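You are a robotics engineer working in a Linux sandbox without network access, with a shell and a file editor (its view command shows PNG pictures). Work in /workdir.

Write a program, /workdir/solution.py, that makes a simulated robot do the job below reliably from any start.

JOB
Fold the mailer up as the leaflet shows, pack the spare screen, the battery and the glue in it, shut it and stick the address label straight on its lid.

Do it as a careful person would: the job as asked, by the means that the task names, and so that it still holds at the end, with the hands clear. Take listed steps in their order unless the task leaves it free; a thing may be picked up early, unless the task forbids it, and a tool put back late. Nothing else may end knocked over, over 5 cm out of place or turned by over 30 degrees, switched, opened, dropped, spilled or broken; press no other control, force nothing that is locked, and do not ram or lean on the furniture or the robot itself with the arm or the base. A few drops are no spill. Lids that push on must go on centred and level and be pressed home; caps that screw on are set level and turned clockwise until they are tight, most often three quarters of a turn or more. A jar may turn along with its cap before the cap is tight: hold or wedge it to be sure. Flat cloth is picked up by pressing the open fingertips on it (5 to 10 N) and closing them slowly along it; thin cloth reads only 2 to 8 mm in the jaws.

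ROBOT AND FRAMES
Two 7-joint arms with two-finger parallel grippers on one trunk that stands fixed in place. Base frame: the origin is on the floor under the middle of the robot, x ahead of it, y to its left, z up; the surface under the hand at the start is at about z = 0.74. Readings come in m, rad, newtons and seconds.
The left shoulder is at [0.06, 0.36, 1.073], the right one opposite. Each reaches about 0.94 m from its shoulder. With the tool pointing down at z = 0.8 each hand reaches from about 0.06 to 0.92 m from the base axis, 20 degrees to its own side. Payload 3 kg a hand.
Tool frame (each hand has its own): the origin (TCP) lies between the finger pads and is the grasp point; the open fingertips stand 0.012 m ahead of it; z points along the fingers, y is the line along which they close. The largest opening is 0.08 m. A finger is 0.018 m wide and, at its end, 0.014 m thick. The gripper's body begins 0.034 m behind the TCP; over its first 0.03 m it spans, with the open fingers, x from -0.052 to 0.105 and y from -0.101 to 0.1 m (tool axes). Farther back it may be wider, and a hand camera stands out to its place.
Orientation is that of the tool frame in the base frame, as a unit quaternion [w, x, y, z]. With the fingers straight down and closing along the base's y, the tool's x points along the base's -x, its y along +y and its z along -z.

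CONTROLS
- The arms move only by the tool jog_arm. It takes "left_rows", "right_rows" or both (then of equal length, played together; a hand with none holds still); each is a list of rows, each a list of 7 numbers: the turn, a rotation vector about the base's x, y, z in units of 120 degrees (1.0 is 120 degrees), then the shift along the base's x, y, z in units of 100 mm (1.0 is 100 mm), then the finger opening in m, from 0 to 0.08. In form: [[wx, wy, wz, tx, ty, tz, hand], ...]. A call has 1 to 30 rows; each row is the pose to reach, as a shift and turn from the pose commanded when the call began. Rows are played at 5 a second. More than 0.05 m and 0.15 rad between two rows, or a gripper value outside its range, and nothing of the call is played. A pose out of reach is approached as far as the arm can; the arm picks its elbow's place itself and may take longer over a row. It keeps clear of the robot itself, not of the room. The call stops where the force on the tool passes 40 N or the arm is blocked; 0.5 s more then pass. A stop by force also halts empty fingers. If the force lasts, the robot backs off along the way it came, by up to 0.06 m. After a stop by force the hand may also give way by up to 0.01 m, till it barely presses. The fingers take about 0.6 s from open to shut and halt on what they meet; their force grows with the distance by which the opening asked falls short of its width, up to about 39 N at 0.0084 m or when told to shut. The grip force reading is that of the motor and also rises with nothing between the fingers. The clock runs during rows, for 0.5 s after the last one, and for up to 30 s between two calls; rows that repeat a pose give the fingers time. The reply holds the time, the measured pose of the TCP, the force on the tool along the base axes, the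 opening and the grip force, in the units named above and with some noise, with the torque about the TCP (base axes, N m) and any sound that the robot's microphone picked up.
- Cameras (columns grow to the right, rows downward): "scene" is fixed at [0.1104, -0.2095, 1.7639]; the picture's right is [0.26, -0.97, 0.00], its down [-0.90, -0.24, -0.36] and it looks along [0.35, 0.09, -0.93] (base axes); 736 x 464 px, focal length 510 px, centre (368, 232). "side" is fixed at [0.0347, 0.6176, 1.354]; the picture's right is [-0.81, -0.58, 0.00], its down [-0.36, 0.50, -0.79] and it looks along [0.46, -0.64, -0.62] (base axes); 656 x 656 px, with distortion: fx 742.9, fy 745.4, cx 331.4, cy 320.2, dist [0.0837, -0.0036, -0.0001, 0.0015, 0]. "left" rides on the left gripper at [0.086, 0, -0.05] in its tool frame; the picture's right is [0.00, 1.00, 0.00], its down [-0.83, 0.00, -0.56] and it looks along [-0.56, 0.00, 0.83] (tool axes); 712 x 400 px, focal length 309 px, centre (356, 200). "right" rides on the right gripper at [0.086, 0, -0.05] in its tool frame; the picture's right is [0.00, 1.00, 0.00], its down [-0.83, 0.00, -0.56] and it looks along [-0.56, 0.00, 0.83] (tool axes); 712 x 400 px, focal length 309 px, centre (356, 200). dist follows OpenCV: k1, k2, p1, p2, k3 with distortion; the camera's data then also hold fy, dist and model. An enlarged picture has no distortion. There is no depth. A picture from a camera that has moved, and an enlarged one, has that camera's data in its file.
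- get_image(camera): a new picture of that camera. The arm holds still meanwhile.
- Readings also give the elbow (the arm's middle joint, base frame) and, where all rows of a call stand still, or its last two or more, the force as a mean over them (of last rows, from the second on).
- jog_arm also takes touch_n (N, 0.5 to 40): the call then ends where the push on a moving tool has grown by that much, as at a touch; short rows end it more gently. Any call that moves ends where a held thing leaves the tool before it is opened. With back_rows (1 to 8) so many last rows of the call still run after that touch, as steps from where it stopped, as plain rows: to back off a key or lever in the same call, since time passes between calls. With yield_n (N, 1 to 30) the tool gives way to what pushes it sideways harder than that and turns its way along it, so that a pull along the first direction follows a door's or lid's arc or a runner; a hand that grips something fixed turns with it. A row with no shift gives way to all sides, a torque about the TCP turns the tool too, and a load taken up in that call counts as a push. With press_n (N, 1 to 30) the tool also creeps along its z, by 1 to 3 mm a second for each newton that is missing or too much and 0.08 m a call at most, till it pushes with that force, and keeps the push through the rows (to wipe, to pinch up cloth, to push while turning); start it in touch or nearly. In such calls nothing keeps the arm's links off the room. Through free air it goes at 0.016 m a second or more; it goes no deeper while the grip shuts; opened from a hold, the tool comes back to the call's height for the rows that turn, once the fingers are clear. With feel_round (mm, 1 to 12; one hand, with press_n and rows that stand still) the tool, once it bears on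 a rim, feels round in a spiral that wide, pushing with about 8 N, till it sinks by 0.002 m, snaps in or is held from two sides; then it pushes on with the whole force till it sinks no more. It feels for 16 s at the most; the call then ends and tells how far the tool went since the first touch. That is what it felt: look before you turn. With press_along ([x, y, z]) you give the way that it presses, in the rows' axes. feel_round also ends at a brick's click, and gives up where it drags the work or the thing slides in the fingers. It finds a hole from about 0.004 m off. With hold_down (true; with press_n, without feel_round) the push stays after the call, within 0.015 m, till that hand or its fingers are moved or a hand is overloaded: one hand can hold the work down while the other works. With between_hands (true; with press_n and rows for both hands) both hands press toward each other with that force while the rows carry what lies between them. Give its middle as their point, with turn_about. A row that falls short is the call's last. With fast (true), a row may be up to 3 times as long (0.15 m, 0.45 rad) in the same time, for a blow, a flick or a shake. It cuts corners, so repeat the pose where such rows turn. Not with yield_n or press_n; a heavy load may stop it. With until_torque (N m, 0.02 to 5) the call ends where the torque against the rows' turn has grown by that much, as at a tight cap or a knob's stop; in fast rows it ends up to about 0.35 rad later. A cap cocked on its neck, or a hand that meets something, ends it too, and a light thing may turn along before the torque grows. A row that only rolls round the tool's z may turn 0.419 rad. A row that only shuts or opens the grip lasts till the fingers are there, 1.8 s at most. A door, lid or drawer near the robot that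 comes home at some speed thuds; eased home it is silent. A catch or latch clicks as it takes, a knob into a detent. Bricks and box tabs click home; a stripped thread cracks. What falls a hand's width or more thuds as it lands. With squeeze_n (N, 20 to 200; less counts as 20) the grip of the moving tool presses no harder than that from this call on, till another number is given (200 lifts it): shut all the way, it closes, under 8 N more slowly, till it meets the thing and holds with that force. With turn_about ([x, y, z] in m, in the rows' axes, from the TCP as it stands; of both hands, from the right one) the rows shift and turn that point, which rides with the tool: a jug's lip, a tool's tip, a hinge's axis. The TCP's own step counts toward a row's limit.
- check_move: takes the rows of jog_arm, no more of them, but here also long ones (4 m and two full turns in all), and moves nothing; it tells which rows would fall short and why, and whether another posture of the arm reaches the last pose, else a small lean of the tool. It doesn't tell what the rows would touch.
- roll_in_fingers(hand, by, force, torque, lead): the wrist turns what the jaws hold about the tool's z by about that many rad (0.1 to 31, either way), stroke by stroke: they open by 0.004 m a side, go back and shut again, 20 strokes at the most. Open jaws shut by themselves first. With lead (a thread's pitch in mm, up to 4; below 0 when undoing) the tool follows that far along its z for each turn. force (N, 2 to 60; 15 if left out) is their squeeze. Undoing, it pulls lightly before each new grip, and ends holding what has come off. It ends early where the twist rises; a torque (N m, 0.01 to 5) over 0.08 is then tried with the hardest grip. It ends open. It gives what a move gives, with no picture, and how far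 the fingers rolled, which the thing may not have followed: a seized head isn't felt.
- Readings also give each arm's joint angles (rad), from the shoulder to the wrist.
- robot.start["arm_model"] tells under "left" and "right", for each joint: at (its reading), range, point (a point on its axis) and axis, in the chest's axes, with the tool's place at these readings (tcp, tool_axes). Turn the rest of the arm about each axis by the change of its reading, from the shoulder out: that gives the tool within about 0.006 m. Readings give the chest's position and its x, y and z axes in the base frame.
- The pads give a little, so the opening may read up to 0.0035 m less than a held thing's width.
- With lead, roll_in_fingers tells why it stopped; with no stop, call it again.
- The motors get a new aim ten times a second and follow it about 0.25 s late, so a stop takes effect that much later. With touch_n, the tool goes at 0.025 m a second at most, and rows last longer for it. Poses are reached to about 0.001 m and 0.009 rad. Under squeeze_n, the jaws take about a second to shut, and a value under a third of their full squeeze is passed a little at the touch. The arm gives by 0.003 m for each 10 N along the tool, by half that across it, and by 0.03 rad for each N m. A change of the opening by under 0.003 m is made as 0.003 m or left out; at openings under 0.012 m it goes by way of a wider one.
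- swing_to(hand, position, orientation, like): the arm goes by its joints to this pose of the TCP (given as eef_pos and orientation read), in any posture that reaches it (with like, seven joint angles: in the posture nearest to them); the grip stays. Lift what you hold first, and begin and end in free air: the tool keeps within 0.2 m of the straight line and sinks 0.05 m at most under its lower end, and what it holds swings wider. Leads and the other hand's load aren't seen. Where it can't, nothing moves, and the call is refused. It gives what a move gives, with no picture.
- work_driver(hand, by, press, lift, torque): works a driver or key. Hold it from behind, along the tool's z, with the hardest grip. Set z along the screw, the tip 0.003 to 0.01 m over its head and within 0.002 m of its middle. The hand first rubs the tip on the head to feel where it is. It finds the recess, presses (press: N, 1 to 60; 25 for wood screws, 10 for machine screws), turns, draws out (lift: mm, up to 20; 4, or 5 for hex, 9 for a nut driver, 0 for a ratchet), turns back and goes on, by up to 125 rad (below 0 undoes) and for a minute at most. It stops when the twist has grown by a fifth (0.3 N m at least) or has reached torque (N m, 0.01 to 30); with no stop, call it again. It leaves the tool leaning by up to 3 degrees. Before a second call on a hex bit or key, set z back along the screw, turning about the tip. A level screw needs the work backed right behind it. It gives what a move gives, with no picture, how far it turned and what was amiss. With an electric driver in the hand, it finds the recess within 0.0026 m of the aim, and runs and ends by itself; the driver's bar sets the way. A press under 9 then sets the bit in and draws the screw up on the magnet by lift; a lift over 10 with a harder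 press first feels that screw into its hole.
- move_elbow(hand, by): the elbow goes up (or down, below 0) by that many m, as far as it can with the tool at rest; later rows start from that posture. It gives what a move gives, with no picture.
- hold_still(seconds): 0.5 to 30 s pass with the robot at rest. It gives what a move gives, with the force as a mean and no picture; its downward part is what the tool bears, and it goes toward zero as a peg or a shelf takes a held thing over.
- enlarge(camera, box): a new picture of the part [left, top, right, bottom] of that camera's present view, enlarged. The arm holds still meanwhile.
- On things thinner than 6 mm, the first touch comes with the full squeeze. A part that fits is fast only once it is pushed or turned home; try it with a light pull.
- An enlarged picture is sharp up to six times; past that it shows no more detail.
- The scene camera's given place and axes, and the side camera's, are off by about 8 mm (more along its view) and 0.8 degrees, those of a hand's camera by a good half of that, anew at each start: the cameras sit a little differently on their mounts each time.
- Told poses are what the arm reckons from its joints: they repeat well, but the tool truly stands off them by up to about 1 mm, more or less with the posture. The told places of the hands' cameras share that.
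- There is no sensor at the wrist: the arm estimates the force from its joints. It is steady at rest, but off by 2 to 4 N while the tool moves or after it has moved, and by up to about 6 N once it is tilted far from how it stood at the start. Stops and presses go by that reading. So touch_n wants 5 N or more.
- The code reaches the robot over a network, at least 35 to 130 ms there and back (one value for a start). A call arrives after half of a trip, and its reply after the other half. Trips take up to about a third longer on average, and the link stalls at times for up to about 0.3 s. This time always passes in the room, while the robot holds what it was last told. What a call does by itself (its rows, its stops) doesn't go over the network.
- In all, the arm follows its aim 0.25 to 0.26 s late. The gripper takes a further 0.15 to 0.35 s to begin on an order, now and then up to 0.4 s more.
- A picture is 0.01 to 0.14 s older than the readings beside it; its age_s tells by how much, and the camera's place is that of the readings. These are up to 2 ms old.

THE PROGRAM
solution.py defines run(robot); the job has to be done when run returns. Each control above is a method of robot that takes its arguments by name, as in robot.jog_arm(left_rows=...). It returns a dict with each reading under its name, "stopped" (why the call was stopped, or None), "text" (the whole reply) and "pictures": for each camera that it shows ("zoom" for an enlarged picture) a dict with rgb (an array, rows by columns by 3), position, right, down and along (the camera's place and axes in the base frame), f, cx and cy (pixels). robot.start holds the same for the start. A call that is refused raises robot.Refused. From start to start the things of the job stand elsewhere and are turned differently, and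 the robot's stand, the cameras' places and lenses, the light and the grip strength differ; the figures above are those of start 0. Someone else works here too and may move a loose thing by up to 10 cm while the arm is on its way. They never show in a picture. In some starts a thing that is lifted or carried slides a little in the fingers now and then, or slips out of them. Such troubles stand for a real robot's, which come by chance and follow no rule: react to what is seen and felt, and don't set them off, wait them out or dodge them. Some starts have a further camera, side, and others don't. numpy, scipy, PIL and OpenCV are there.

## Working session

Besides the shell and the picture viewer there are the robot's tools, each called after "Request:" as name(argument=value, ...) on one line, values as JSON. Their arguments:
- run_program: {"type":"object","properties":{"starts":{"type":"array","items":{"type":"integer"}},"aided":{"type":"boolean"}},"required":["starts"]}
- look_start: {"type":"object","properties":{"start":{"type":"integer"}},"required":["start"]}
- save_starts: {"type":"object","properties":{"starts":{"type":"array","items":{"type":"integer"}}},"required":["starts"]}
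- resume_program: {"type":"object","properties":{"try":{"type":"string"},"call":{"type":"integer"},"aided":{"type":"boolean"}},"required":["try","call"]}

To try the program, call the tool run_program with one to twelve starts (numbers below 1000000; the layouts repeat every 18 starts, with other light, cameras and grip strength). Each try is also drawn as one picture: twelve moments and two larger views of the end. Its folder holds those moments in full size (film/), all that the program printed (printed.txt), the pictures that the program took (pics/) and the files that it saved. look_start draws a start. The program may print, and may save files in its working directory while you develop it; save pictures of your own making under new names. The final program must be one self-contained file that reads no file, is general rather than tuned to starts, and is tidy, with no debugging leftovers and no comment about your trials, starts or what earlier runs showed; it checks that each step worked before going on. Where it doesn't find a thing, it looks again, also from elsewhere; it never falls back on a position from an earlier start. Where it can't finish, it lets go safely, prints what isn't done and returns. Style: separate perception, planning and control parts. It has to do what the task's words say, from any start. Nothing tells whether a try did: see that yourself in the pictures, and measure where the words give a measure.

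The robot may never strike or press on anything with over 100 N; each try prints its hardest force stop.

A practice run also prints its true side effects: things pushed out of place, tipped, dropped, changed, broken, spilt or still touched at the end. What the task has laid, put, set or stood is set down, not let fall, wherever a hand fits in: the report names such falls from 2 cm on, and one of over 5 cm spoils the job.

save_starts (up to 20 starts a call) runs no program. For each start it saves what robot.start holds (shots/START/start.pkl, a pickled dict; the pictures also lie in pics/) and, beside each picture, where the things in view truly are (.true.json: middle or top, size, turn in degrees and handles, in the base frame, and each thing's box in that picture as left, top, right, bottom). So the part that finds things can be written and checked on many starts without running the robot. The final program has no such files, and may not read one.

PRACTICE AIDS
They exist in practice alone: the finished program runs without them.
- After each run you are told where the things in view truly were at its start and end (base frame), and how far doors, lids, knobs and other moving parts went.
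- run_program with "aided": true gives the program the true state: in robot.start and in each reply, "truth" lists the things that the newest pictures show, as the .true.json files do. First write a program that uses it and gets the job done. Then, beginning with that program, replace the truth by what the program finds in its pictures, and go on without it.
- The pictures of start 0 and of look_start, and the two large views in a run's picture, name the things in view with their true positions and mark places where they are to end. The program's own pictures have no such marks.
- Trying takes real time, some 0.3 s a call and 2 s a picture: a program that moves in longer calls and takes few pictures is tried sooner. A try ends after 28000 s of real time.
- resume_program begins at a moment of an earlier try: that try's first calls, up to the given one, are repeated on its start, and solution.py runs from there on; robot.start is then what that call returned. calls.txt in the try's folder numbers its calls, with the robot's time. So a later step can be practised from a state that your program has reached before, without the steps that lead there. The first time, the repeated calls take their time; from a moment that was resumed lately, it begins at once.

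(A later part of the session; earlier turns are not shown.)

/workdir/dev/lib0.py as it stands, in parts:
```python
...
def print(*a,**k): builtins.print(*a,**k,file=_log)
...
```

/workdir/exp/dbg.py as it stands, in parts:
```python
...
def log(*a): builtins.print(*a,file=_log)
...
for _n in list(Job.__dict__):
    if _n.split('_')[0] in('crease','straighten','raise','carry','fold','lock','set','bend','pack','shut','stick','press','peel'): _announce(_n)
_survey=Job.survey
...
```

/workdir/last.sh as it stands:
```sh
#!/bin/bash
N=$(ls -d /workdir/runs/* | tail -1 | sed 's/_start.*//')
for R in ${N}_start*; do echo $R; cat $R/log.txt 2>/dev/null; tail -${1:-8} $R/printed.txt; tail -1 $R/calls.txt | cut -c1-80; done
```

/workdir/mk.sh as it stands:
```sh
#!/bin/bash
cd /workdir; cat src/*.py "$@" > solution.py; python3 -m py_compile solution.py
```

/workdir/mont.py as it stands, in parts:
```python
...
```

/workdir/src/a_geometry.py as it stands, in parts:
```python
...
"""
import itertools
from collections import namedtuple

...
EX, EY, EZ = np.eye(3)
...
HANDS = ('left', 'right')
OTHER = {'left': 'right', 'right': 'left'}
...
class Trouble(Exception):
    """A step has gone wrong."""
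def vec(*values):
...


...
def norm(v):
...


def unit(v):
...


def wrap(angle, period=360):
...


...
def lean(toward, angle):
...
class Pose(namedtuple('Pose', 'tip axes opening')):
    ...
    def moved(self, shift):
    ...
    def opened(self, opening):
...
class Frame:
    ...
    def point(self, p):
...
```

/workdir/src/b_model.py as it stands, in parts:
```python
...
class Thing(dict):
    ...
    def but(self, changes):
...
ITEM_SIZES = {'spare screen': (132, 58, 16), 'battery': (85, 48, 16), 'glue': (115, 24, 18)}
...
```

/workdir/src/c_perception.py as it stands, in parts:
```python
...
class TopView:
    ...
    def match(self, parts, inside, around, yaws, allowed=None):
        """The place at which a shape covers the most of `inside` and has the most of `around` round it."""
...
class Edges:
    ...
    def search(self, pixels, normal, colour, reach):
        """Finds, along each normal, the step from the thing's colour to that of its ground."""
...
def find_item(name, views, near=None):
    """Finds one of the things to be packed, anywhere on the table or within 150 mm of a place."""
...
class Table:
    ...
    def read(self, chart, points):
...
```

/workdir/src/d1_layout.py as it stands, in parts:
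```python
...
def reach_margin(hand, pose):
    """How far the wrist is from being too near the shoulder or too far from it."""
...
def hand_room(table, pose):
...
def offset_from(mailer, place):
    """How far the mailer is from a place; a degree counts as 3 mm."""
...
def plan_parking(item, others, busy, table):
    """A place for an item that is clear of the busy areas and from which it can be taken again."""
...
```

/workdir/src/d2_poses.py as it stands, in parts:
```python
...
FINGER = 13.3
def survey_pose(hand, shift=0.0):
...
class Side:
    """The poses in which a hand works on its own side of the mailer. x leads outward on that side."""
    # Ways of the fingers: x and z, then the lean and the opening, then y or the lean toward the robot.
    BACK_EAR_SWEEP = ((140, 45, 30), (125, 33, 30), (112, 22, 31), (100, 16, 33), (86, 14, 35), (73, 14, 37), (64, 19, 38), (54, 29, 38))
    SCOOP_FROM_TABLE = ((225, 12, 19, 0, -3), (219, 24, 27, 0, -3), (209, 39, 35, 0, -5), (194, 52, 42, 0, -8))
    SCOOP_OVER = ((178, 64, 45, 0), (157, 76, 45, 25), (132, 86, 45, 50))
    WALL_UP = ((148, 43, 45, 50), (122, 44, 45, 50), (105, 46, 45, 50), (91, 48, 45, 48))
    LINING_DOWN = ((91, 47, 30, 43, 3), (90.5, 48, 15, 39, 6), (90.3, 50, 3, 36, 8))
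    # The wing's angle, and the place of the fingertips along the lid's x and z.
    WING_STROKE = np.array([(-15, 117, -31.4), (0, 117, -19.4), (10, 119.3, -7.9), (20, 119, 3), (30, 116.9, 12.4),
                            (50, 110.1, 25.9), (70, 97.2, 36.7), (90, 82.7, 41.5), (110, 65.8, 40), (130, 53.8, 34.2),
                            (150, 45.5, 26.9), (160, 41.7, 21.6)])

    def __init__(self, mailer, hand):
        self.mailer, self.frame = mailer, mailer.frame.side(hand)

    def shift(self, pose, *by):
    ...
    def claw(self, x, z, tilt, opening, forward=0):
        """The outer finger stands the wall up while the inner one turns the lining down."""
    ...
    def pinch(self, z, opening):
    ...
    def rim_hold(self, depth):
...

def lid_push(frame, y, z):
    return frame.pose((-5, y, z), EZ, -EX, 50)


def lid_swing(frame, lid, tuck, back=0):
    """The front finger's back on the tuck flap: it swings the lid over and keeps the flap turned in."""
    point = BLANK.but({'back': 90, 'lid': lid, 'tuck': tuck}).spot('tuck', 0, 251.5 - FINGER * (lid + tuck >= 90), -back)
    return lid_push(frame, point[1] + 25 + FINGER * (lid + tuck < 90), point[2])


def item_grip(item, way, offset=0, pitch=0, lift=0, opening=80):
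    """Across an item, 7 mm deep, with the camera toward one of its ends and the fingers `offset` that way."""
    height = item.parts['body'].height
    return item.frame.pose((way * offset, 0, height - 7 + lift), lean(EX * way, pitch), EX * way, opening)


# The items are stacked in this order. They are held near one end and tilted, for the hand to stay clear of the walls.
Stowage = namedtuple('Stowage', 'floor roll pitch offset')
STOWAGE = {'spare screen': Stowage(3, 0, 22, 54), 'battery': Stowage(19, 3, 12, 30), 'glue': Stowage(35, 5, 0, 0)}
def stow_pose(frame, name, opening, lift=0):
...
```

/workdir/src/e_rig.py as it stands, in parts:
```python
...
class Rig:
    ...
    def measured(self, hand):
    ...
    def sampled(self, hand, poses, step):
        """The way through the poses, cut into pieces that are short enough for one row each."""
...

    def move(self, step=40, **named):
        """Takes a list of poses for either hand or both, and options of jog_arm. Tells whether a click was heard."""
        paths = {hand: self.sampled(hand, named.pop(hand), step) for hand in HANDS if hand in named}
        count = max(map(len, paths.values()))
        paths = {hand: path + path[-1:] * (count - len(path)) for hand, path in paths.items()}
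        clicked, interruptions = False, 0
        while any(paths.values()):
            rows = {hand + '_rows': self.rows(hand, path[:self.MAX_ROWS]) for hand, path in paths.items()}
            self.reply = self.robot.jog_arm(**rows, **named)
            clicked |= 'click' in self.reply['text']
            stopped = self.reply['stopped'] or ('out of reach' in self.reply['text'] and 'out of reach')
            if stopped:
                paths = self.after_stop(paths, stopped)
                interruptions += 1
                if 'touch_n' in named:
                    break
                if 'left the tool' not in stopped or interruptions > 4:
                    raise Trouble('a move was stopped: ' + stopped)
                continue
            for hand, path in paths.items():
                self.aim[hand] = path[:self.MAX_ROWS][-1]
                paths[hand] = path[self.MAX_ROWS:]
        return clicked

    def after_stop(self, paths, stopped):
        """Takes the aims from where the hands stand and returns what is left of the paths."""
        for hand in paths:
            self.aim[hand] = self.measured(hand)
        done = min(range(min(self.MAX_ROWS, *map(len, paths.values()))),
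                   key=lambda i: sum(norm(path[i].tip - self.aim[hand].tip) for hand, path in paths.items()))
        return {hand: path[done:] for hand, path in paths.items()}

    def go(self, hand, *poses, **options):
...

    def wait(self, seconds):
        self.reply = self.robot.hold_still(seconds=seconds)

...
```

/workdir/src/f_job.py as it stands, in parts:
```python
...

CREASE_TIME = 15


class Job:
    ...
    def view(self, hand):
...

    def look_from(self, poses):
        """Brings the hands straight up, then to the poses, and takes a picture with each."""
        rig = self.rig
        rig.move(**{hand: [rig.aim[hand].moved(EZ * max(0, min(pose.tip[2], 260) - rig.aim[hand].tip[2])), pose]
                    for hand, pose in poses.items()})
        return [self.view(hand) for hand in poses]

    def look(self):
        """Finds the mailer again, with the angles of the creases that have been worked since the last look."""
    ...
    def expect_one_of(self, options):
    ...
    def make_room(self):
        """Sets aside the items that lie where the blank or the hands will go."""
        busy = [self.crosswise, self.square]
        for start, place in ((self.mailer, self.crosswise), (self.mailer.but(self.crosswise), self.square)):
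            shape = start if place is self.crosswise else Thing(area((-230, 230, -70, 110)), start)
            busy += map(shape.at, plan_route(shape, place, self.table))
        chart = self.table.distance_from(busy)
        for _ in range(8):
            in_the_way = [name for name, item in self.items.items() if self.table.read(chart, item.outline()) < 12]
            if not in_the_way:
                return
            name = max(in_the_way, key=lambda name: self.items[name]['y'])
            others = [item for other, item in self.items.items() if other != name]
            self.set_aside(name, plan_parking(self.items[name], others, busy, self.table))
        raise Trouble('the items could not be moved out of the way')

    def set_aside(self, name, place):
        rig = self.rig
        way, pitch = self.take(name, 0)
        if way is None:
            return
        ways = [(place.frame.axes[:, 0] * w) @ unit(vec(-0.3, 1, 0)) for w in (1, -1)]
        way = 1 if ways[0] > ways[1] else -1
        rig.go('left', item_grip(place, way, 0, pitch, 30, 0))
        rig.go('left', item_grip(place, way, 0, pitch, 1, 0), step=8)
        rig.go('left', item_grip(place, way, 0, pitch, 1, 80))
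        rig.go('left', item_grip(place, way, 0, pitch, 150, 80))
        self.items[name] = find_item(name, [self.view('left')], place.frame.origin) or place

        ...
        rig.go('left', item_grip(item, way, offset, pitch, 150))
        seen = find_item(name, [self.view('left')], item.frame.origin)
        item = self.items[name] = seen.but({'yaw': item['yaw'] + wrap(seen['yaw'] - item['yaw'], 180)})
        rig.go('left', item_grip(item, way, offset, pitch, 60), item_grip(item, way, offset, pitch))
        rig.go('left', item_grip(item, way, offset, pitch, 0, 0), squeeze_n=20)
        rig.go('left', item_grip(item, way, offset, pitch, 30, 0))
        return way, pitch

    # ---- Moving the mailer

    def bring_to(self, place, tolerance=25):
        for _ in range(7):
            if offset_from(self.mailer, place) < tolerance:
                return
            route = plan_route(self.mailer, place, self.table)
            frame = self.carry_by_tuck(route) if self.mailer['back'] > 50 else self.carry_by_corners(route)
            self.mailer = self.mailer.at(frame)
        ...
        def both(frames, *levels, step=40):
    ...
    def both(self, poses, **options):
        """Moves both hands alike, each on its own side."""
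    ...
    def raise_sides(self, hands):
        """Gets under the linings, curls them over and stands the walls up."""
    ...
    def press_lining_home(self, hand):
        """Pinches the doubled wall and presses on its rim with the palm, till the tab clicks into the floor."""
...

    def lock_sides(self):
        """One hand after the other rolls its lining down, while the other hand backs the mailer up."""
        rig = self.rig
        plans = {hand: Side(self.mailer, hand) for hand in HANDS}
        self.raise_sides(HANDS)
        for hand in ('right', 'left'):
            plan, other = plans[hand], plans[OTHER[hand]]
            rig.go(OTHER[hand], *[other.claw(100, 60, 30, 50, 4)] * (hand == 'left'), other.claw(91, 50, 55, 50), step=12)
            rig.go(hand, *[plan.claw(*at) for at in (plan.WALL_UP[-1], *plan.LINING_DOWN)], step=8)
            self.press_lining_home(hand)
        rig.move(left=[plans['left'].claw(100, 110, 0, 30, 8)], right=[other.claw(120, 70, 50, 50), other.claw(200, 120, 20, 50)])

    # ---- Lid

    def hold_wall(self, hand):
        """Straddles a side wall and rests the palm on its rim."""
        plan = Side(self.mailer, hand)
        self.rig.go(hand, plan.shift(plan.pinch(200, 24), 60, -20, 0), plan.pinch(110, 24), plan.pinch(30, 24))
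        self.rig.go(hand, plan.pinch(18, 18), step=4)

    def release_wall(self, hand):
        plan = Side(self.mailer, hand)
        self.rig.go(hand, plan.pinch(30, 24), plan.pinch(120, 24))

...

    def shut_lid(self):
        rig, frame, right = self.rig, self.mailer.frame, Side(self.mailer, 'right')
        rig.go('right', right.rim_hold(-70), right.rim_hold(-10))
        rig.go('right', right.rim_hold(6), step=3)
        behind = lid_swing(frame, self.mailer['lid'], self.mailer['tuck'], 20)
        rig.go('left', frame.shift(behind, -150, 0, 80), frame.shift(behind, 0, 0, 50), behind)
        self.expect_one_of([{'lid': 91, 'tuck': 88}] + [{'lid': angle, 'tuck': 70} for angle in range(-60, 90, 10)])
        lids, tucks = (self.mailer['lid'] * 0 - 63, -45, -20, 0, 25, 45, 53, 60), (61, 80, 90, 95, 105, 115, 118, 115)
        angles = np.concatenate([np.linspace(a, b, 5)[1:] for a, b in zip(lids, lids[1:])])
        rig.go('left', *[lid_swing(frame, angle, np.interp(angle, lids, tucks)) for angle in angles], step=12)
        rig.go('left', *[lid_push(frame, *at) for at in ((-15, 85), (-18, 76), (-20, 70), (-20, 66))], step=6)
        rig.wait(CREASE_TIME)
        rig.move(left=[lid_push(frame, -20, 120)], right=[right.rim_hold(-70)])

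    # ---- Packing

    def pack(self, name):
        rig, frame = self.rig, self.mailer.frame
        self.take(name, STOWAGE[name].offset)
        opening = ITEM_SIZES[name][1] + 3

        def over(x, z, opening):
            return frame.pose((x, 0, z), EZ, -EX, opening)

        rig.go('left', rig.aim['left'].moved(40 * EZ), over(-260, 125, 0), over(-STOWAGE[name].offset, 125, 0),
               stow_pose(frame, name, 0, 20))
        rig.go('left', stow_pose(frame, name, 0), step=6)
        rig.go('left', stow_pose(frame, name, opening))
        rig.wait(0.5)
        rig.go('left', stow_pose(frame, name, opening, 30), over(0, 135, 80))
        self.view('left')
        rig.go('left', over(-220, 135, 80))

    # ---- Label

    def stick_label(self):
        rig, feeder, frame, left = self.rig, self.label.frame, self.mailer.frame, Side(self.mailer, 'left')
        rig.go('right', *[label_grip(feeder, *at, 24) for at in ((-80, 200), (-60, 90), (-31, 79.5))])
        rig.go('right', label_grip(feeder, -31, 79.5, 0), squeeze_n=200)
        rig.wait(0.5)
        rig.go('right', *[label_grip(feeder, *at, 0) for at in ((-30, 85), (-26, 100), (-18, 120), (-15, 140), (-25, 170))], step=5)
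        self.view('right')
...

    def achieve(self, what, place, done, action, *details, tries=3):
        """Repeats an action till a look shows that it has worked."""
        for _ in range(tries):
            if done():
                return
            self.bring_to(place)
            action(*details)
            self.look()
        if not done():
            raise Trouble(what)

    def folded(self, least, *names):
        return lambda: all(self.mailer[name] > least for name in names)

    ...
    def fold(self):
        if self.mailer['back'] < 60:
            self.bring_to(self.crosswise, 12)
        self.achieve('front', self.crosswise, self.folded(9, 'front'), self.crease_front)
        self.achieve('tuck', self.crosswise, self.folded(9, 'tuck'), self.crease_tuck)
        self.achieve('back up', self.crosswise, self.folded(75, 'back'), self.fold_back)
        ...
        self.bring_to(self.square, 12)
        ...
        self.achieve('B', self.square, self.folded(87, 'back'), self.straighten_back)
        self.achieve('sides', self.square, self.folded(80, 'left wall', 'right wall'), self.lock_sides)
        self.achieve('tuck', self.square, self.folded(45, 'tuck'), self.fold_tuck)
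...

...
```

Request:
resume_program(try="118_start14", call=234, aided=true)

```text
start 14: the program ran to its end; ended at 831 s after 119 calls; force stops 0; side effects: none; picture: runs/120_start14/film.png
truly, at the start (base frame, m): mailer middle [0.449, 0.106, 0.741], turned -86.0 degrees; spare screen middle [0.583, 0.398, 0.748], turned -55.0 degrees; mailer inside top [0.453, 0.106, 0.743], turned -86.0 degrees; battery middle [0.48, 0.523, 0.748], turned -6.0 degrees; glue middle [0.7, 0.265, 0.749], turned -145.0 degrees; address label middle [0.588, -0.326, 0.815], turned -82.0 degrees; mailer left inner wall middle [0.435, 0.297, 0.741], turned to -0.0 degrees (shut 90.0, open 0.0); label feeder middle [0.628, -0.32, 0.777], turned -82.0 degrees; mailer right lid wing middle [0.616, 0.017, 0.741], turned to 0.0 degrees (shut 90.0, open 0.0); mailer left wall top middle [0.437, 0.262, 0.741], turned to -0.0 degrees (shut 90.0, open 0.0); mailer right back ear middle [0.536, 0.005, 0.741], turned to 0.0 degrees (shut 90.0, open 0.0); mailer left outer wall middle [0.44, 0.226, 0.741], turned to -0.0 degrees (shut 90.0, open 0.0); mailer right inner wall middle [0.463, -0.086, 0.741], turned to -0.0 degrees (shut 90.0, open 0.0); mailer left back ear middle [0.521, 0.217, 0.741], turned to 0.0 degrees (shut 90.0, open 0.0); mailer right wall top middle [0.46, -0.051, 0.741], turned to -0.0 degrees (shut 90.0, open 0.0); mailer right outer wall middle [0.457, -0.015, 0.741], turned to -0.0 degrees (shut 90.0, open 0.0)
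truly, at the end (base frame, m): mailer middle [0.471, 0.043, 0.741], turned -90.0 degrees; spare screen middle [0.472, 0.047, 0.751], turned -91.0 degrees; mailer inside top [0.475, 0.043, 0.743], turned -90.0 degrees; battery middle [0.472, 0.045, 0.767], turned -90.0 degrees; glue middle [0.474, 0.043, 0.784], turned -91.0 degrees; address label middle [0.474, 0.046, 0.807], turned -90.0 degrees; mailer left wall top middle [0.471, 0.128, 0.806], turned to 90.7 degrees (shut 90.0, open 0.0); mailer right wall top middle [0.471, -0.042, 0.806], turned to 92.4 degrees (shut 90.0, open 0.0); mailer left front ear middle [0.443, 0.128, 0.773], turned to 89.4 degrees (shut 90.0, open 0.0); mailer left lid wing middle [0.473, 0.12, 0.782], turned to 89.1 degrees (shut 90.0, open 0.0); mailer left outer wall middle [0.471, 0.131, 0.774], turned to 89.6 degrees (shut 90.0, open 0.0); mailer left inner wall middle [0.471, 0.124, 0.775], turned to 88.7 degrees (shut 90.0, open 0.0); mailer left back ear middle [0.498, 0.128, 0.772], turned to 89.4 degrees (shut 90.0, open 0.0); mailer lid middle [0.471, 0.043, 0.805], turned to 90.7 degrees (shut 90.0, open 0.0); mailer right lid wing middle [0.472, -0.035, 0.782], turned to 89.0 degrees (shut 90.0, open 0.0); mailer right outer wall middle [0.471, -0.046, 0.774], turned to 89.6 degrees (shut 90.0, open 0.0)
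truly, parts that move: mailer left inner wall turns from 90 (shut) to 0 (open) degrees: -0 at the start, -0 to 89.5 on the way, 88.7 at the end; mailer right lid wing turns from 90 (shut) to 0 (open) degrees: 0 at the start, 0 to 148.6 on the way, 89 at the end; mailer left wall top turns from 90 (shut) to 0 (open) degrees: -0 at the start, -0 to 92.6 on the way, 90.7 at the end; mailer right back ear turns from 90 (shut) to 0 (open) degrees: 0 at the start, 0 to 90.1 on the way, 89.4 at the end; mailer left outer wall turns from 90 (shut) to 0 (open) degrees: -0 at the start, -0 to 89.8 on the way, 89.6 at the end; mailer right inner wall turns from 90 (shut) to 0 (open) degrees: -0 at the start, -0 to 92 on the way, 86.9 at the end; mailer left back ear turns from 90 (shut) to 0 (open) degrees: 0 at the start, 0 to 89.5 on the way, 89.4 at the end; mailer right wall top turns from 90 (shut) to 0 (open) degrees: -0 at the start, -0 to 94 on the way, 92.4 at the end
```

```bash
cd /workdir && ./last.sh 3 | cut -c1-200
```

```text
/workdir/runs/120_start14
#235 fold
#235 fold_tuck
#251 look 456,41,-89 s0.51 err 2,0,-0 LID=-66(-64) T=60(61) |F16
#251 fold_wing left
#264 look 464,38,-95 s0.57 err 1,0,0 Lwing=87(86) |F13
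#264 fold_wing right
#277 look 472,41,-90 s0.57 err 2,0,-0 Rwing=90(86) |F15
#277 pack spare screen
#278 l[620.  49. 159.] box[ 0. -2.  1.]y0t0 Rwing=86 T=61 Lwing=86 LID=-60 Rtop=91 Riw=88 Row=90 F=90 B=90 
#280 l[620.  51.   9.] box[ 0. -2.  1.]y0t0 Rwing=86 T=61 Lwing=86 Ltop=92 LID=-60 Rtop=91 Row=90 F=90 B=90 
#281 l[620.  51.   9.] box[ 0. -2.  1.]y0t0 Rwing=86 T=61 Lwing=86 Ltop=92 LID=-60 Rtop=91 Row=90 F=90 B=90 
#282 l[620.  51.  39.] box[ 0. -2.  1.]y0t0 Rwing=86 T=61 Lwing=86 Ltop=92 LID=-60 Rtop=91 Row=90 F=90 B=90 
#283 l[50.  0. 77.] box[ 0. -2.  1.]y0t0 Lwing=86 Ltop=92 LID=-60 Rtop=91 Lfe=89 Low=90 Liw=88 Lbe=89 F=90 B=90 
#284 l[50.  0. 57.] box[ 0. -2.  1.]y0t0 Lwing=86 Ltop=92 LID=-60 Rtop=91 Lfe=89 Low=90 Liw=88 Lbe=89 F=90 B=90 
#285 l[50.  0. 57.] box[ 0. -2.  1.]y0t0 Lwing=86 Ltop=92 LID=-60 Rtop=91 Lfe=89 Low=90 Liw=88 Lbe=89 F=90 B=90 
#287 l[  0.   0. 135.] box[ 0. -2.  1.]y0t0 Rwing=86 T=61 Lwing=86 Ltop=92 LID=-60 Rtop=91 Low=90 Liw=88 F=90 B=90 
#289 l[220.  -0. 135.] box[ 0. -2.  1.]y0t0 Rwing=86 T=61 Lwing=86 Ltop=92 LID=-60 Lfe=89 Low=90 Liw=88 Lbe=89 B=90 
#289 pack battery
#290 l[461. -25. 159.] box[ 0. -2.  1.]y0t0 Rwing=86 T=61 Lwing=86 LID=-60 Rtop=91 Riw=88 Row=90 Rbe=89 Rfe=89 
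#292 l[486. -24.   9.] box[ 0. -2.  1.]y0t0 Rwing=86 T=61 Lwing=86 Ltop=92 LID=-60 Rtop=91 Row=90 F=90 B=90 
#293 l[486. -24.   9.] box[ 0. -2.  1.]y0t0 Rwing=86 T=61 Lwing=86 Ltop=92 LID=-60 Rtop=91 Row=90 F=90 B=90 
#294 l[486. -24.  39.] box[ 0. -2.  1.]y0t0 Rwing=86 T=61 Lwing=86 Ltop=92 LID=-60 Rtop=91 Row=90 F=90 B=90 
#295 l[29. -0. 65.] box[ 0. -2.  1.]y0t0 Lwing=86 Ltop=92 LID=-60 Rtop=91 Lfe=89 Low=90 Liw=88 Lbe=89 F=90 B=90 
#296 l[29. -0. 45.] box[ 0. -2.  1.]y0t0 Lwing=86 Ltop=92 LID=-60 Rtop=91 Lfe=89 Low=90 Liw=88 Lbe=89 F=90 B=90 
#297 l[29. -0. 45.] box[ 0. -2.  1.]y0t0 Lwing=86 Ltop=92 LID=-61 Rtop=91 Lfe=89 Low=90 Liw=88 Lbe=89 F=89 B=90 
#299 l[  0.   0. 135.] box[ 0. -2.  1.]y0t0 Rwing=86 T=61 Lwing=86 Ltop=92 LID=-61 Rtop=91 Low=90 Liw=88 F=89 B=90 
#301 l[220.  -0. 135.] box[ 0. -2.  1.]y0t0 Rwing=86 T=61 Lwing=86 Ltop=92 LID=-61 Lfe=89 Low=90 Liw=88 Lbe=89 B=90 
#301 pack glue
#302 l[619. -35. 161.] box[ 0. -2.  1.]y0t0 Rwing=86 T=61 Lwing=86 LID=-61 Rtop=91 Riw=88 Row=90 Rbe=89 Rfe=89 
#304 l[619. -34.  11.] box[ 0. -2.  1.]y0t0 Rwing=86 T=61 Lwing=86 Ltop=92 LID=-61 Rtop=91 Row=90 F=89 B=90 
#305 l[619. -34.  11.] box[ 0. -2.  1.]y0t0 Rwing=86 T=61 Lwing=86 Ltop=92 LID=-61 Rtop=91 Row=90 F=89 B=90 
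#306 l[619. -34.  41.] box[ 0. -2.  1.]y0t0 Rwing=86 T=61 Lwing=86 Ltop=92 LID=-61 Rtop=91 Row=90 F=89 B=90 
#307 l[-0. -0. 68.] box[ 0. -2.  1.]y0t0 Ltop=92 LID=-61 Rtop=91 Lfe=89 Low=90 Liw=88 Lbe=89 Row=90 F=89 B=90 
#308 l[-0. -0. 48.] box[ 0. -2.  1.]y0t0 Ltop=92 LID=-61 Rtop=91 Lfe=89 Low=90 Liw=88 Lbe=89 Row=90 F=89 B=90 
#309 l[-0. -0. 48.] box[ 0. -2.  1.]y0t0 Ltop=92 LID=-61 Rtop=91 Lfe=89 Low=90 Liw=88 Lbe=89 Row=90 F=89 B=90 
#311 l[  0.   0. 135.] box[ 0. -2.  1.]y0t0 Rwing=86 T=61 Lwing=86 Ltop=92 LID=-61 Rtop=91 Low=90 Liw=88 F=89 B=90 
#313 l[220.  -0. 135.] box[ 0. -2.  1.]y0t0 Rwing=86 T=61 Lwing=86 Ltop=92 LID=-61 Lfe=89 Low=90 Liw=88 Lbe=89 B=90 
#314 l[176. 134. 300.] r[176. -84. 300.] box[ 0. -2.  1.]y0t0 Rwing=86 T=61 Lwing=86 Ltop=92 LID=-61 Rtop=91 Lbe=89 Riw=88 Row=90 Rfe=89 
#317 l[174. -86. 300.] r[174. 136. 300.] box[ 0. -2.  1.]y0t0 Rwing=86 T=61 Lwing=86 Ltop=92 LID=-61 Rtop=91 Lfe=89 Low=90 Liw=88 Lbe=89 
#319 look 471,41,-90 s0.59 err 1,0,-0  |F5 lim(0.14, 'lq1#307')
#319 shut_lid
#320 r[97. -0. 75.] box[ 0. -1.  1.]y0t0 Rwing=86 T=61 Ltop=92 LID=-61 Rtop=91 Liw=88 Riw=88 Row=90 F=89 B=90 
#321 r[86.  0. 64.] re[1. 1. 5.]F[ 6. -1. 11.]o59.7g0 box[ 0. -1.  1.]y0t0 Rwing=86 T=61 Ltop=92 LID=-61 Rtop=91 Liw=88 Riw=88 Row=90 F=89 B=90 
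#322 l[  5. 193. 153.] re[0. 1. 5.]F[ 5. -3. 12.]o59.7g0 box[-1. -1.  1.]y0t0 Rwing=86 T=61 Lwing=86 Ltop=92 LID=-61 Rtop=91 Riw=88 Row=90 F=89 B=90 
#324 l[  5. -12.  84.] le[-0. -1.  4.]F[-2. -4.  8.]o49.4g2 re[0. 1. 4.]F[ 5. -2. 11.]o59.7g0 box[-1. -1.  1.]y0t0 Rwing=89 T=116 Lwing=88 Ltop=92 LID=60 Rtop=93 Riw=87 Row=90 F=89 B=91 
#325 l[  5. -20.  66.] le[-0. -1.  5.]F[-3. -4. 14.]o52.8g12 re[1. 1. 4.]F[ 5. -2. 10.]o59.7g0 box[-1. -1.  1.]y0t0 Rwing=89 T=94 Lwing=89 Ltop=91 LID=85 Rtop=93 Riw=87 Row=90 F=89 B=90 
#327 l[  5. -20. 120.] r[137.   0. 120.] box[-2.  1.  1.]y0t0 Rwing=89 T=94 Lwing=89 Ltop=91 LID=85 Rtop=93 Riw=87 Row=90 F=90 B=90 
#328 l[175. 135. 300.] r[175. -85. 300.] box[-2.  1.  1.]y0t0 Rwing=89 Lwing=89 Ltop=91 LID=85 Rtop=93 Low=90 Liw=88 Lbe=89 Riw=87 Row=90 
#331 l[175. -85. 300.] r[175. 135. 300.] box[-2.  1.  1.]y0t0 Rwing=89 T=94 Lwing=89 Ltop=91 LID=85 Rtop=93 Lfe=89 Low=90 Liw=88 Lbe=89 
#333 look 473,44,-90 s0.73 err 1,1,-0 LID=87(85) T=88(94) |F15 lim(0.07, 'lq1#322')
#333 stick_label
#334 r[376.  85.  80.] box[ 1. -1.  1.]y0t0 Rwing=89 Lwing=89 Ltop=91 LID=85 Rtop=93 Lfe=89 Low=90 Liw=88 Row=90 
#335 r[376.  85.  80.] re[1. 1. 5.]F[ 0.  6. 13.]o0.4g39 box[ 1. -1.  1.]y0t0 Rwing=89 Lwing=89 Ltop=91 LID=85 Rtop=93 Lfe=89 Low=90 Liw=88 Row=90 
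#337 r[375.  91. 170.] box[ 1. -1.  1.]y0t0 T=94 Lwing=89 Ltop=91 LID=85 Rtop=93 Lfe=89 Low=90 Liw=88 Lbe=89 
#339 r[  0. -13. 125.] box[ 1. -1.  1.]y0t0 Rwing=89 T=94 Lwing=89 Ltop=91 LID=85 Rtop=93 Lfe=89 Liw=88 F=90 B=90 
#340 r[  0. -29.  80.] box[ 1. -2.  1.]y0t0 Rwing=89 T=91 Lwing=89 Ltop=91 LID=89 Rtop=93 Lfe=89 Liw=89 F=90 B=91 
#341 l[-10.  22.  94.] box[ 1. -2.  1.]y0t0 Rwing=89 T=91 Lwing=89 Ltop=91 LID=89 Rtop=92 Lfe=89 Liw=89 F=90 B=91 gap(38, 'hand/hand#341')
#342 l[-10.  22.  71.] le[-0. -0.  6.]F[-4. -7. 17.]o0.0g26 box[ 1. -2.  2.]y0t0 Rwing=89 T=91 Lwing=89 Ltop=91 LID=89 Rtop=92 Lfe=89 Liw=89 F=90 B=91 
#343 r[ -0. -27.  83.] le[-0. -0.  5.]F[-3. -5. 16.]o0.0g26 box[ 1. -2.  2.]y0t0 Rwing=89 T=89 Lwing=89 Ltop=91 LID=90 Rtop=92 Lfe=89 Liw=89 F=89 B=91 gap(39, 'hand/hand#343')
#345 r[  0. -50.  83.] le[-0.  0.  5.]F[-3. -5. 16.]o0.0g27 box[ 1. -2.  2.]y0t0 Rwing=89 T=89 Lwing=89 Ltop=91 LID=91 Rtop=92 Liw=89 Row=90 F=89 B=91 gap(39, 'hand/hand#344')
#346 r[ -0. -70. 170.] le[-0.  0.  5.]F[-3. -5. 16.]o0.0g26 box[ 1. -2.  2.]y0t0 Rwing=89 T=89 Lwing=89 Ltop=91 LID=91 Rtop=92 Liw=89 Row=90 F=89 B=91 
#347 l[140.  22. 159.] box[ 1. -2.  1.]y0t0 T=89 Lwing=89 Ltop=91 LID=91 Rtop=92 Lfe=89 Low=90 Liw=89 Lbe=89 F=89 
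#348 l[176. 134. 300.] r[176. -84. 300.] box[ 1. -2.  1.]y0t0 Rwing=89 T=89 Lwing=89 Ltop=91 LID=91 Rtop=92 Low=90 Liw=89 Lbe=89 Row=90 
#351 l[174. -86. 300.] r[174. 136. 300.] box[ 1. -2.  1.]y0t0 Rwing=89 Lwing=89 Ltop=91 LID=91 Rtop=92 Lfe=89 Low=90 Liw=89 Lbe=89 Row=90 
#353 look 471,43,-90 s0.64 err 0,0,-0  |F18 lim(-0.01, 'rq5#335')
353 831.5 s get_image
```

View /workdir/runs/120_start14/film.png

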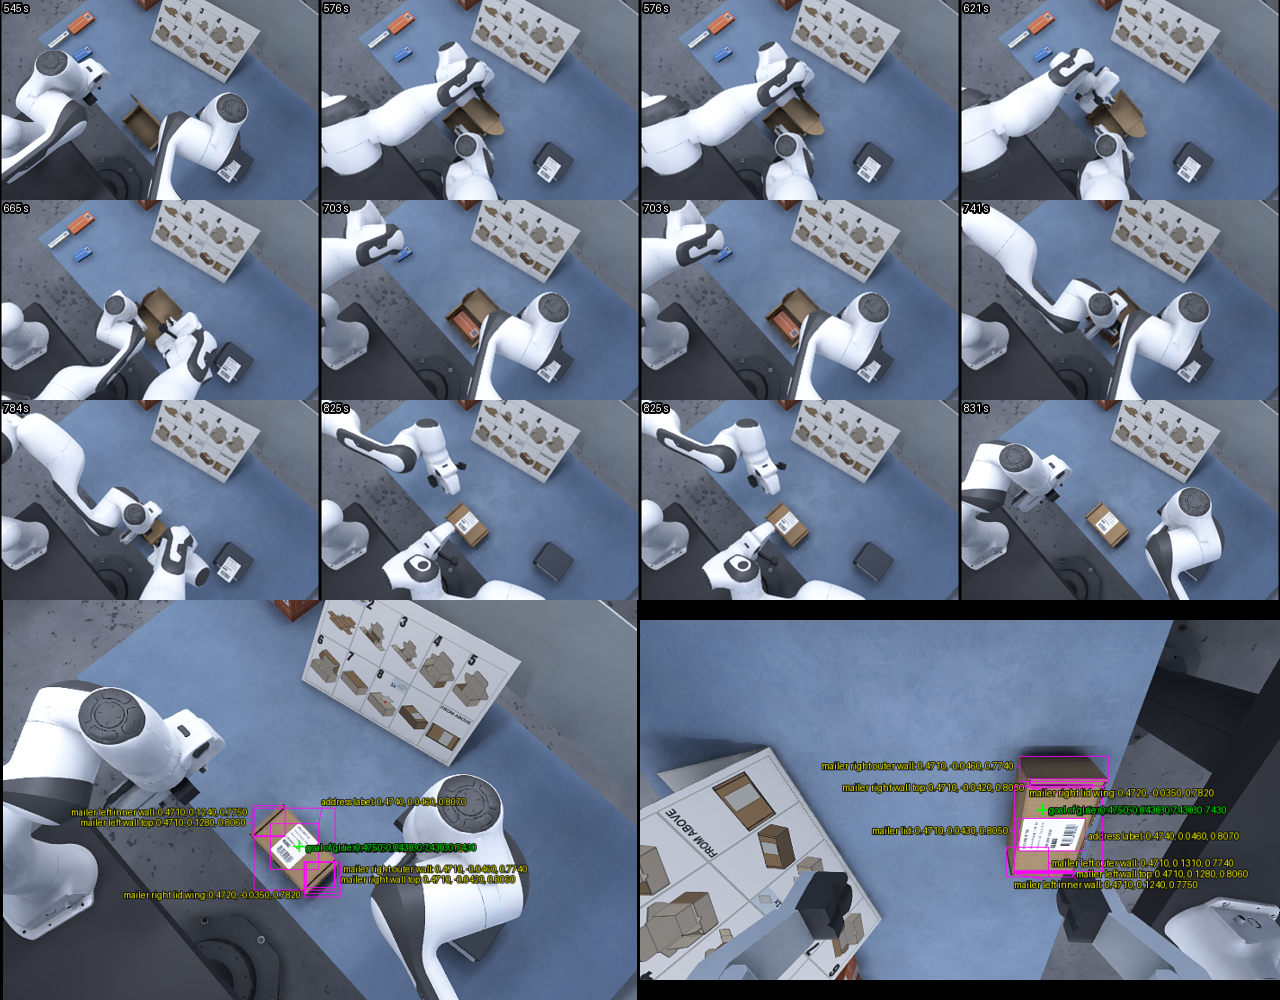

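```bash
cd /workdir && ls shots | head -30 | tr '\n' ' '; ls shots/1/pics; python3 mont.py /tmp/m.png 4 400 $(for i in 1 2 3 5 6 8 10 11 13 15 16 17; do ls shots/$i/pics/*scene.png; done)
```

```text
0 1 10 11 12 13 14 15 16 17 2 3 4 5 6 7 8 9 000_left.json
000_left.png
000_left.true.json
000_right.json
000_right.png
000_right.true.json
000_scene.json
000_scene.png
000_scene.true.json
000_side.json
000_side.png
000_side.true.json
```

View /tmp/m.png

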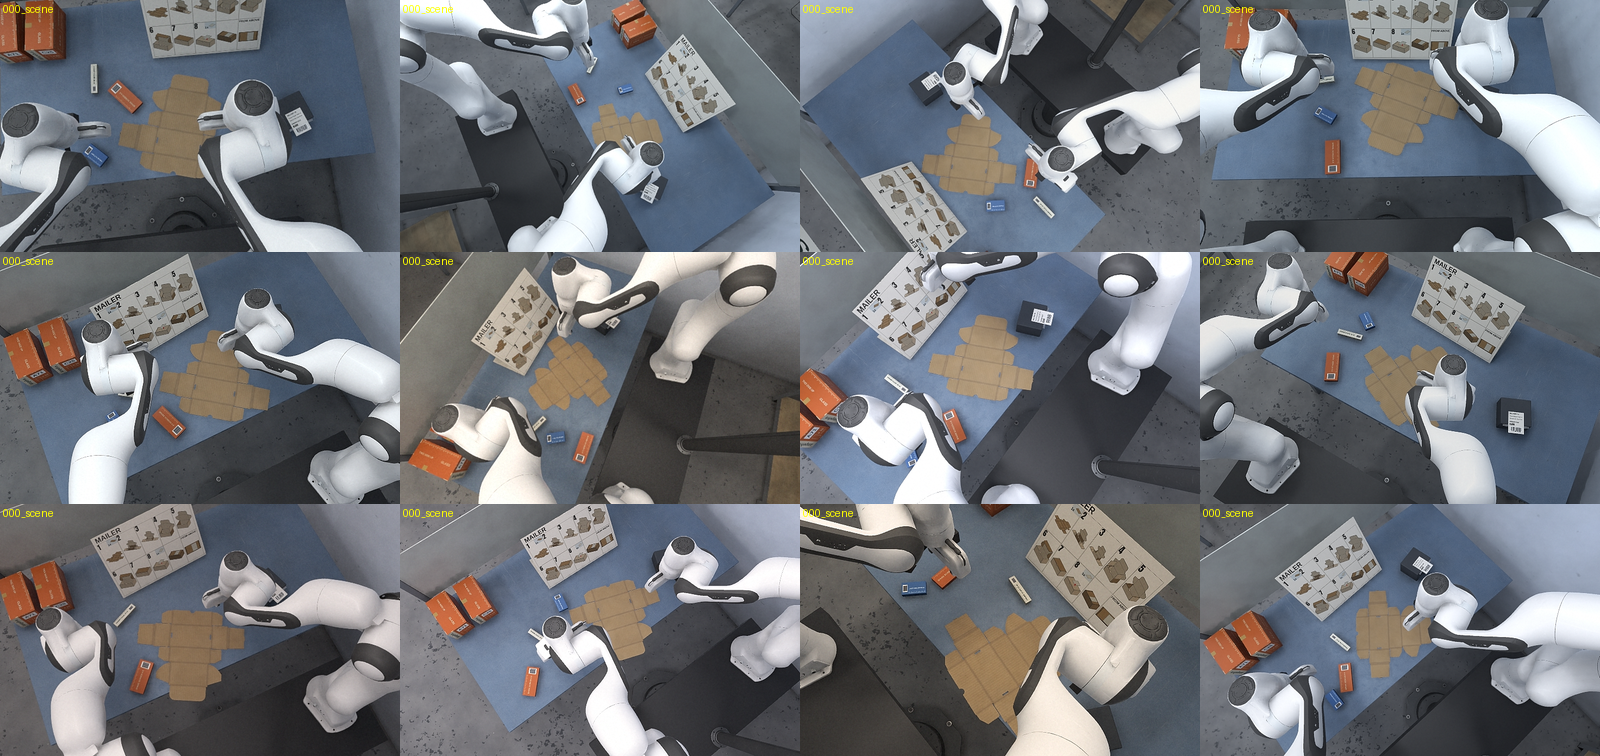

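```bash
cd /workdir && python3 - <<'E'
p='src/e_rig.py'; s=open(p).read()
a=s.index("    def move(self"); b=s.index("    def after_stop")
s=s[:a]+'''    def move(self, step=40, carrying=False, **named):
        """Takes a list of poses for either hand or both, and options of jog_arm. Tells whether a click was heard."""
        paths = {hand: self.sampled(hand, named.pop(hand), step) for hand in HANDS if hand in named}
        count = max(map(len, paths.values()))
        paths = {hand: path + path[-1:] * (count - len(path)) for hand, path in paths.items()}
        clicked, interruptions = False, 0
        while any(paths.values()):
            rows = {hand + '_rows': self.rows(hand, path[:self.MAX_ROWS]) for hand, path in paths.items()}
            self.reply = self.call(self.robot.jog_arm, **rows, **named)
            clicked |= 'click' in self.reply['text']
            stopped = self.reply['stopped'] or ('out of reach' in self.reply['text'] and 'out of reach')
            if stopped:
                paths = self.after_stop(paths)
                interruptions += 1
                if carrying or 'left the tool' not in stopped or interruptions > 4:
                    raise Trouble('a move was cut short: ' + stopped)
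                continue
            for hand, path in paths.items():
                self.aim[hand] = path[:self.MAX_ROWS][-1]
                paths[hand] = path[self.MAX_ROWS:]
        return clicked

    def call(self, control, **arguments):
        try:
            return control(**arguments)
        except self.robot.Refused as refusal:
            raise Trouble(f'a call was refused: {refusal}') from refusal

'''+s[b:].replace("def after_stop(self, paths, stopped)","def after_stop(self, paths)")
s=s.replace('''    def wait(self''','''    def feel(self, hand, *poses, **options):
        """Moves gently, till the hand touches something. Returns how far short of the last pose it has stopped."""
        with contextlib.suppress(Trouble):
            self.go(hand, *poses, touch_n=8, step=5, **options)
        return norm(self.aim[hand].tip - poses[-1].tip)

    def set_jaws(self, hand, opening, **options):
        self.go(hand, self.aim[hand].opened(opening), **options)

    def wait(self''')
open(p,'w').write(s)
p='src/a_geometry.py'; s=open(p).read()
s=s.replace("import itertools\n","import contextlib\nimport itertools\n")
open(p,'w').write(s)

p='src/d2_poses.py'; s=open(p).read()
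a=s.index("def item_grip"); b=s.index("# The items are stacked")
s=s[:a]+'''class Grasp(namedtuple('Grasp', 'way offset pitch')):
    """Across an item, 7 mm deep, with the camera toward one of its ends and the fingers `offset` that way."""

    def pose(self, item, lift, opening):
        height = item.get('z', 0) + item.parts['body'].height - 7 + lift
        return item.frame.pose((self.way * self.offset, 0, height), lean(EX * self.way, self.pitch), EX * self.way, opening)


def plan_grasp(item, offset, table, pitches=(0, 15, -15, 28, -28)):
    def cost(grasp):
        pose = grasp.pose(item, 0, 0)
        strain = max(0, -pose.axes[:, 0] @ unit(vec(-0.3, 1, 0)))
        return (max(0, 10 - reach_margin('left', pose)) + max(0, 5 - hand_room(table, pose)) / 2 + 100 * strain
                + abs(grasp.pitch) / 10)

    return min((Grasp(way, offset, pitch) for way in (1, -1) for pitch in pitches), key=cost)


'''+s[b:]
s=s.replace('''def lid_push(frame, y, z):
    return frame.pose((-5, y, z), EZ, -EX, 50)
''','''def over_box(frame, x, y, z, opening):
    return frame.pose((x, y, z), EZ, -EX, opening)
''').replace("return lid_push(frame, point[1] + 25 + FINGER * (lid + tuck < 90), point[2])","return over_box(frame, -5, point[1] + 25 + FINGER * (lid + tuck < 90), point[2], 50)")
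open(p,'w').write(s)

p='src/f_job.py'; s=open(p).read()
a=s.index("    def set_aside"); b=s.index("    # ---- Moving the mailer")
s=s[:a]+'''    def set_aside(self, name, busy):
        rig, others = self.rig, [item for other, item in self.items.items() if other != name]
        place = plan_parking(self.items[name], others, busy, self.table)
        pitch = self.take(name, 0).pitch
        grasp = plan_grasp(place, 0, self.table, [pitch])
        self.carry(name, grasp.pose(place, 28, 0))
        rig.feel('left', grasp.pose(place, 0.5, 0), carrying=True)
        self.let_go(name, ITEM_SIZES[name][1] + 12)
        rig.go('left', rig.aim['left'].moved(HOVER * EZ).opened(80))
        self.locate(name)

    # ---- Handling the items

    def locate(self, name):
        """Finds an item again, near where it was or else anywhere. Returns how far it has moved."""
        item = self.items[name]
        seen = find_item(name, [self.view('left')], item.frame.origin)
        for shift in (0, 80, -60):
            if seen is None:
                seen = find_item(name, self.look_from({hand: survey_pose(hand, shift) for hand in HANDS}))
        if seen is None:
            raise Trouble(f'the {name} is not to be seen')
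        self.items[name] = seen.but({'yaw': item['yaw'] + wrap(seen['yaw'] - item['yaw'], 180)})
        return offset_from(self.items[name], item)

    def holds(self, name):
        return -6 < self.rig.measured('left').opening - ITEM_SIZES[name][1] < 3

    def take(self, name, offset):
        """Comes down on an item in stages, looking at each, for someone may move it meanwhile."""
        rig, opening = self.rig, min(80, ITEM_SIZES[name][1] + 24)
        for _ in range(6):
            grasp = plan_grasp(self.items[name], offset, self.table)
            self.travel(left=grasp.pose(self.items[name], HOVER, 80))
            if self.locate(name) > 30:
                continue
            rig.go('left', grasp.pose(self.items[name], 70, 80))
            if self.locate(name) > 15:
                continue
            rig.go('left', grasp.pose(self.items[name], 22, opening))
            if rig.feel('left', grasp.pose(self.items[name], 0, opening)) < 3:
                rig.set_jaws('left', 0, squeeze_n=20)
                if self.holds(name):
                    self.carry(name, rig.aim['left'].moved(28 * EZ))
                    return grasp
                rig.set_jaws('left', opening)
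        raise Trouble(f'the {name} could not be picked up')

    def carry(self, name, *poses):
        try:
            self.rig.go('left', *poses, carrying=True)
            if not self.holds(name):
                raise Trouble(f'the {name} has slipped')
        finally:
            self.items[name] = self.items[name].but(dict(zip('xy', self.rig.aim['left'].tip)))

    def let_go(self, name, opening):
        self.rig.set_jaws('left', opening)
        self.rig.wait(0.5)

'''+s[b:]
s=s.replace('''            name = max(in_the_way, key=lambda name: self.items[name]['y'])
            others = [item for other, item in self.items.items() if other != name]
            self.set_aside(name, plan_parking(self.items[name], others, busy, self.table))
''','''            self.attempt(self.set_aside, max(in_the_way, key=lambda name: self.items[name]['y']), busy)
''')
s=s.replace('''    def look_from(self, poses):
        """Brings the hands straight up, then to the poses, and takes a picture with each."""
        rig = self.rig
        rig.move(**{hand: [rig.aim[hand].moved(EZ * max(0, min(pose.tip[2], 260) - rig.aim[hand].tip[2])), pose]
                    for hand, pose in poses.items()})
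        return''','''    def travel(self, **poses):
        """Brings the hands straight up, then to the poses."""
        rig = self.rig
        rig.move(**{hand: [rig.aim[hand].moved(EZ * max(0, min(pose.tip[2], 260) - rig.aim[hand].tip[2])), pose]
                    for hand, pose in poses.items()})

    def look_from(self, poses):
        self.travel(**poses)
        return''')
s=s.replace("CREASE_TIME = 15\n","CREASE_TIME = 15\nHOVER = 150\n")
a=s.index("    def lock_sides"); b=s.index("    # ---- Lid")
s=s[:a]+'''    def locked(self, hand):
        return min(self.mailer[f'{hand} {panel}'] for panel in ('wall', 'rim', 'lining')) > 78

    def lock_sides(self):
        """One hand after the other rolls its lining down, while the other hand backs the mailer up."""
        rig = self.rig
        plans = {hand: Side(self.mailer, hand) for hand in HANDS}
        loose = [hand for hand in ('right', 'left') if not self.locked(hand)]
        for hand in set(HANDS) - set(loose):
            rig.go(hand, *[plans[hand].claw(*at) for at in plans[hand].BACKING_OFF[::-1] + plans[hand].BACKING])
        self.raise_sides(loose)
        for hand in loose:
            plan, other = plans[hand], plans[OTHER[hand]]
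            rig.go(OTHER[hand], *[other.claw(*at) for at in other.BACKING], step=12)
            rig.go(hand, *[plan.claw(*at) for at in (plan.WALL_UP[-1], *plan.LINING_DOWN)], step=8)
            self.press_lining_home(hand)
            rig.go(hand, plan.claw(100, 60, 30, 50, 4))
        self.both(lambda plan: [plan.claw(*at) for at in plan.BACKING_OFF])

'''+s[b:]
s=s.replace('''        self.rig.go(hand, plan.pinch(18, 18), step=4)
''','''        self.rig.go(hand, plan.pinch(18, 18), plan.pinch(18, 9), step=4)
''')
s=s.replace('''        self.rig.go(hand, plan.pinch(30, 24), plan.pinch(120, 24))''','''        self.rig.go(hand, plan.pinch(18, 24), plan.pinch(30, 24), plan.pinch(120, 24))''')
a=s.index("    def shut_lid"); b=s.index("    # ---- Label")
s=s[:a]+'''    def shut_lid(self):
        rig, frame, right = self.rig, self.mailer.frame, Side(self.mailer, 'right')
        start = min(self.mailer['lid'], 50)
        behind = lid_swing(frame, start, self.mailer['tuck'], 20)
        rig.go('right', right.rim_hold(-70), right.rim_hold(-10))
        rig.go('right', right.rim_hold(6), step=3)
        rig.go('left', frame.shift(behind, -150, 0, 80), frame.shift(behind, 0, 0, 50), behind)
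        self.expect_one_of([{'lid': 91, 'tuck': 88}] + [{'lid': angle, 'tuck': 70} for angle in range(-60, 90, 10)])
        lids, tucks = (-63, -45, -20, 0, 25, 45, 53, 60), (61, 80, 90, 95, 105, 115, 118, 115)
        rig.go('left', *[lid_swing(frame, lid, np.interp(lid, lids, tucks)) for lid in np.linspace(start, 60, 36)[1:]], step=12)
        rig.go('left', *[over_box(frame, -5, y, z, 50) for y, z in ((-15, 85), (-18, 76), (-20, 70), (-20, 67))], step=6)
        rig.go('left', over_box(frame, -5, -16, 72, 50), over_box(frame, -5, -14, 72, 10), step=2)
        rig.go('left', over_box(frame, -5, -26, 70, 0), over_box(frame, -5, -26, 64, 0), step=2)
        rig.wait(CREASE_TIME)
        rig.move(left=[over_box(frame, -5, -26, 120, 0)], right=[right.rim_hold(-70)])

    # ---- Packing

    def pack(self, name):
        rig, frame, offset = self.rig, self.mailer.frame, STOWAGE[name].offset
        self.take(name, offset)
        self.carry(name, over_box(frame, -260, 0, 50, 0), over_box(frame, -230, 0, 115, 0),
                   over_box(frame, -offset, 0, 115, 0), stow_pose(frame, name, 0, 30))
        rig.feel('left', stow_pose(frame, name, 0), carrying=True)
        self.let_go(name, ITEM_SIZES[name][1] + 3)
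        rig.go('left', rig.aim['left'].moved(30 * EZ), over_box(frame, 0, 0, 135, 80))
        self.view('left')
        rig.go('left', over_box(frame, -220, 0, 135, 80))

'''+s[b:]
a=s.index("    def achieve"); b=s.index("    def folded")
s=s[:a]+'''    def withdraw(self):
        """Lets go, and draws the hands back along their fingers and up."""
        for hand in HANDS:
            with contextlib.suppress(Trouble):
                here = self.rig.aim[hand]
                here = here.opened(min(80, here.opening + 16))
                back = here.moved(-45 * here.axes[:, 2])
                self.rig.go(hand, here, here, back, back.moved(max(0, 160 - back.tip[2]) * EZ), step=15)

    def attempt(self, action, *details):
        try:
            action(*details)
        except Trouble as trouble:
            print('Drawing back, as', trouble)
            self.withdraw()

    def achieve(self, what, place, done, action, *details, tries=4):
        """Repeats an action till a look shows that it has worked."""
        for _ in range(tries):
            if done():
                return
            self.bring_to(place)
            self.attempt(action, *details)
            self.look()
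        if not done():
            raise Trouble(what)

'''+s[b:]
s=s.replace('''        self.achieve('sides', self.square, self.folded(80, 'left wall', 'right wall'), self.lock_sides)''','''        self.achieve('sides', self.square, lambda: all(map(self.locked, HANDS)), self.lock_sides)''')
open(p,'w').write(s)
p='src/d2_poses.py'; s=open(p).read()
s=s.replace('''    # The wing's angle, and''','''    BACKING = ((91, 50, 55, 50),)
    BACKING_OFF = ((125, 72, 45, 50), (200, 130, 20, 50))
    # The wing's angle, and''')
open(p,'w').write(s)
E
cat > brief.sh <<'E'
#!/bin/bash
# compact logs of the newest batch
N=$(ls -d /workdir/runs/* | tail -1 | sed 's/_start.*//')
for R in /workdir/runs/${1:-$(basename $N)}_start*; do echo "== $(basename $R)"; python3 /workdir/exp/brief.py $R; done
E
chmod +x brief.sh; cat > exp/brief.py <<'E'
import sys,re
R=sys.argv[1]; out=[]; steps=[]
for l in open(R+'/log.txt'):
    l=l.strip()
    m=re.match(r'#(\d+) (\w+)(.*)',l)
    if m and m[2]=='look':
        F=int(re.search(r'\|F(\d+)',l)[1]); e=re.search(r'err (\S+)',l); s=float(re.search(r' s(\d\.\d+)',l)[1])
        bad=F>36 or 'gap' in l or 'tilt' in l or s<0.42 or (e and max(abs(int(v)) for v in e[1].split(','))>2) or any(abs(int(a)-int(b))>9 for a,b in re.findall(r'=(-?\d+)\((-?\d+)\)',l))
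        out.append('\n'+l+'\n' if bad else f'@{m[1]}')
    elif m and m[2]=='STOP':
        if 'left the tool' in l: out.append('~')
        else: out.append('\n'+l[:110]+'\n')
    elif m and m[2]=='heard': out.append('('+l.split(': ')[1][:5]+')')
    elif m and m[2] not in('fold','raise_sides','press_wall_down'): out.append(''.join(w[:2] for w in m[2].split('_'))+''.join('.'+w[0] for w in m[3].split()))
    elif not m: out.append('\n'+l+'\n')
print(re.sub(r'\s*\n\s*','\n',' '.join(out)).strip())
print(open(R+'/printed.txt').read()[-600:].strip())
E
sed -i "s/in('crease','straighten','raise','carry','fold','lock','set','bend','pack','shut','stick','press','peel')/in('crease','straighten','raise','carry','fold','lock','set','bend','pack','shut','stick','press','peel','withdraw') and _n!='carry'/" exp/dbg.py
./mk.sh exp/dbg.py
```

```text
(no output)
```

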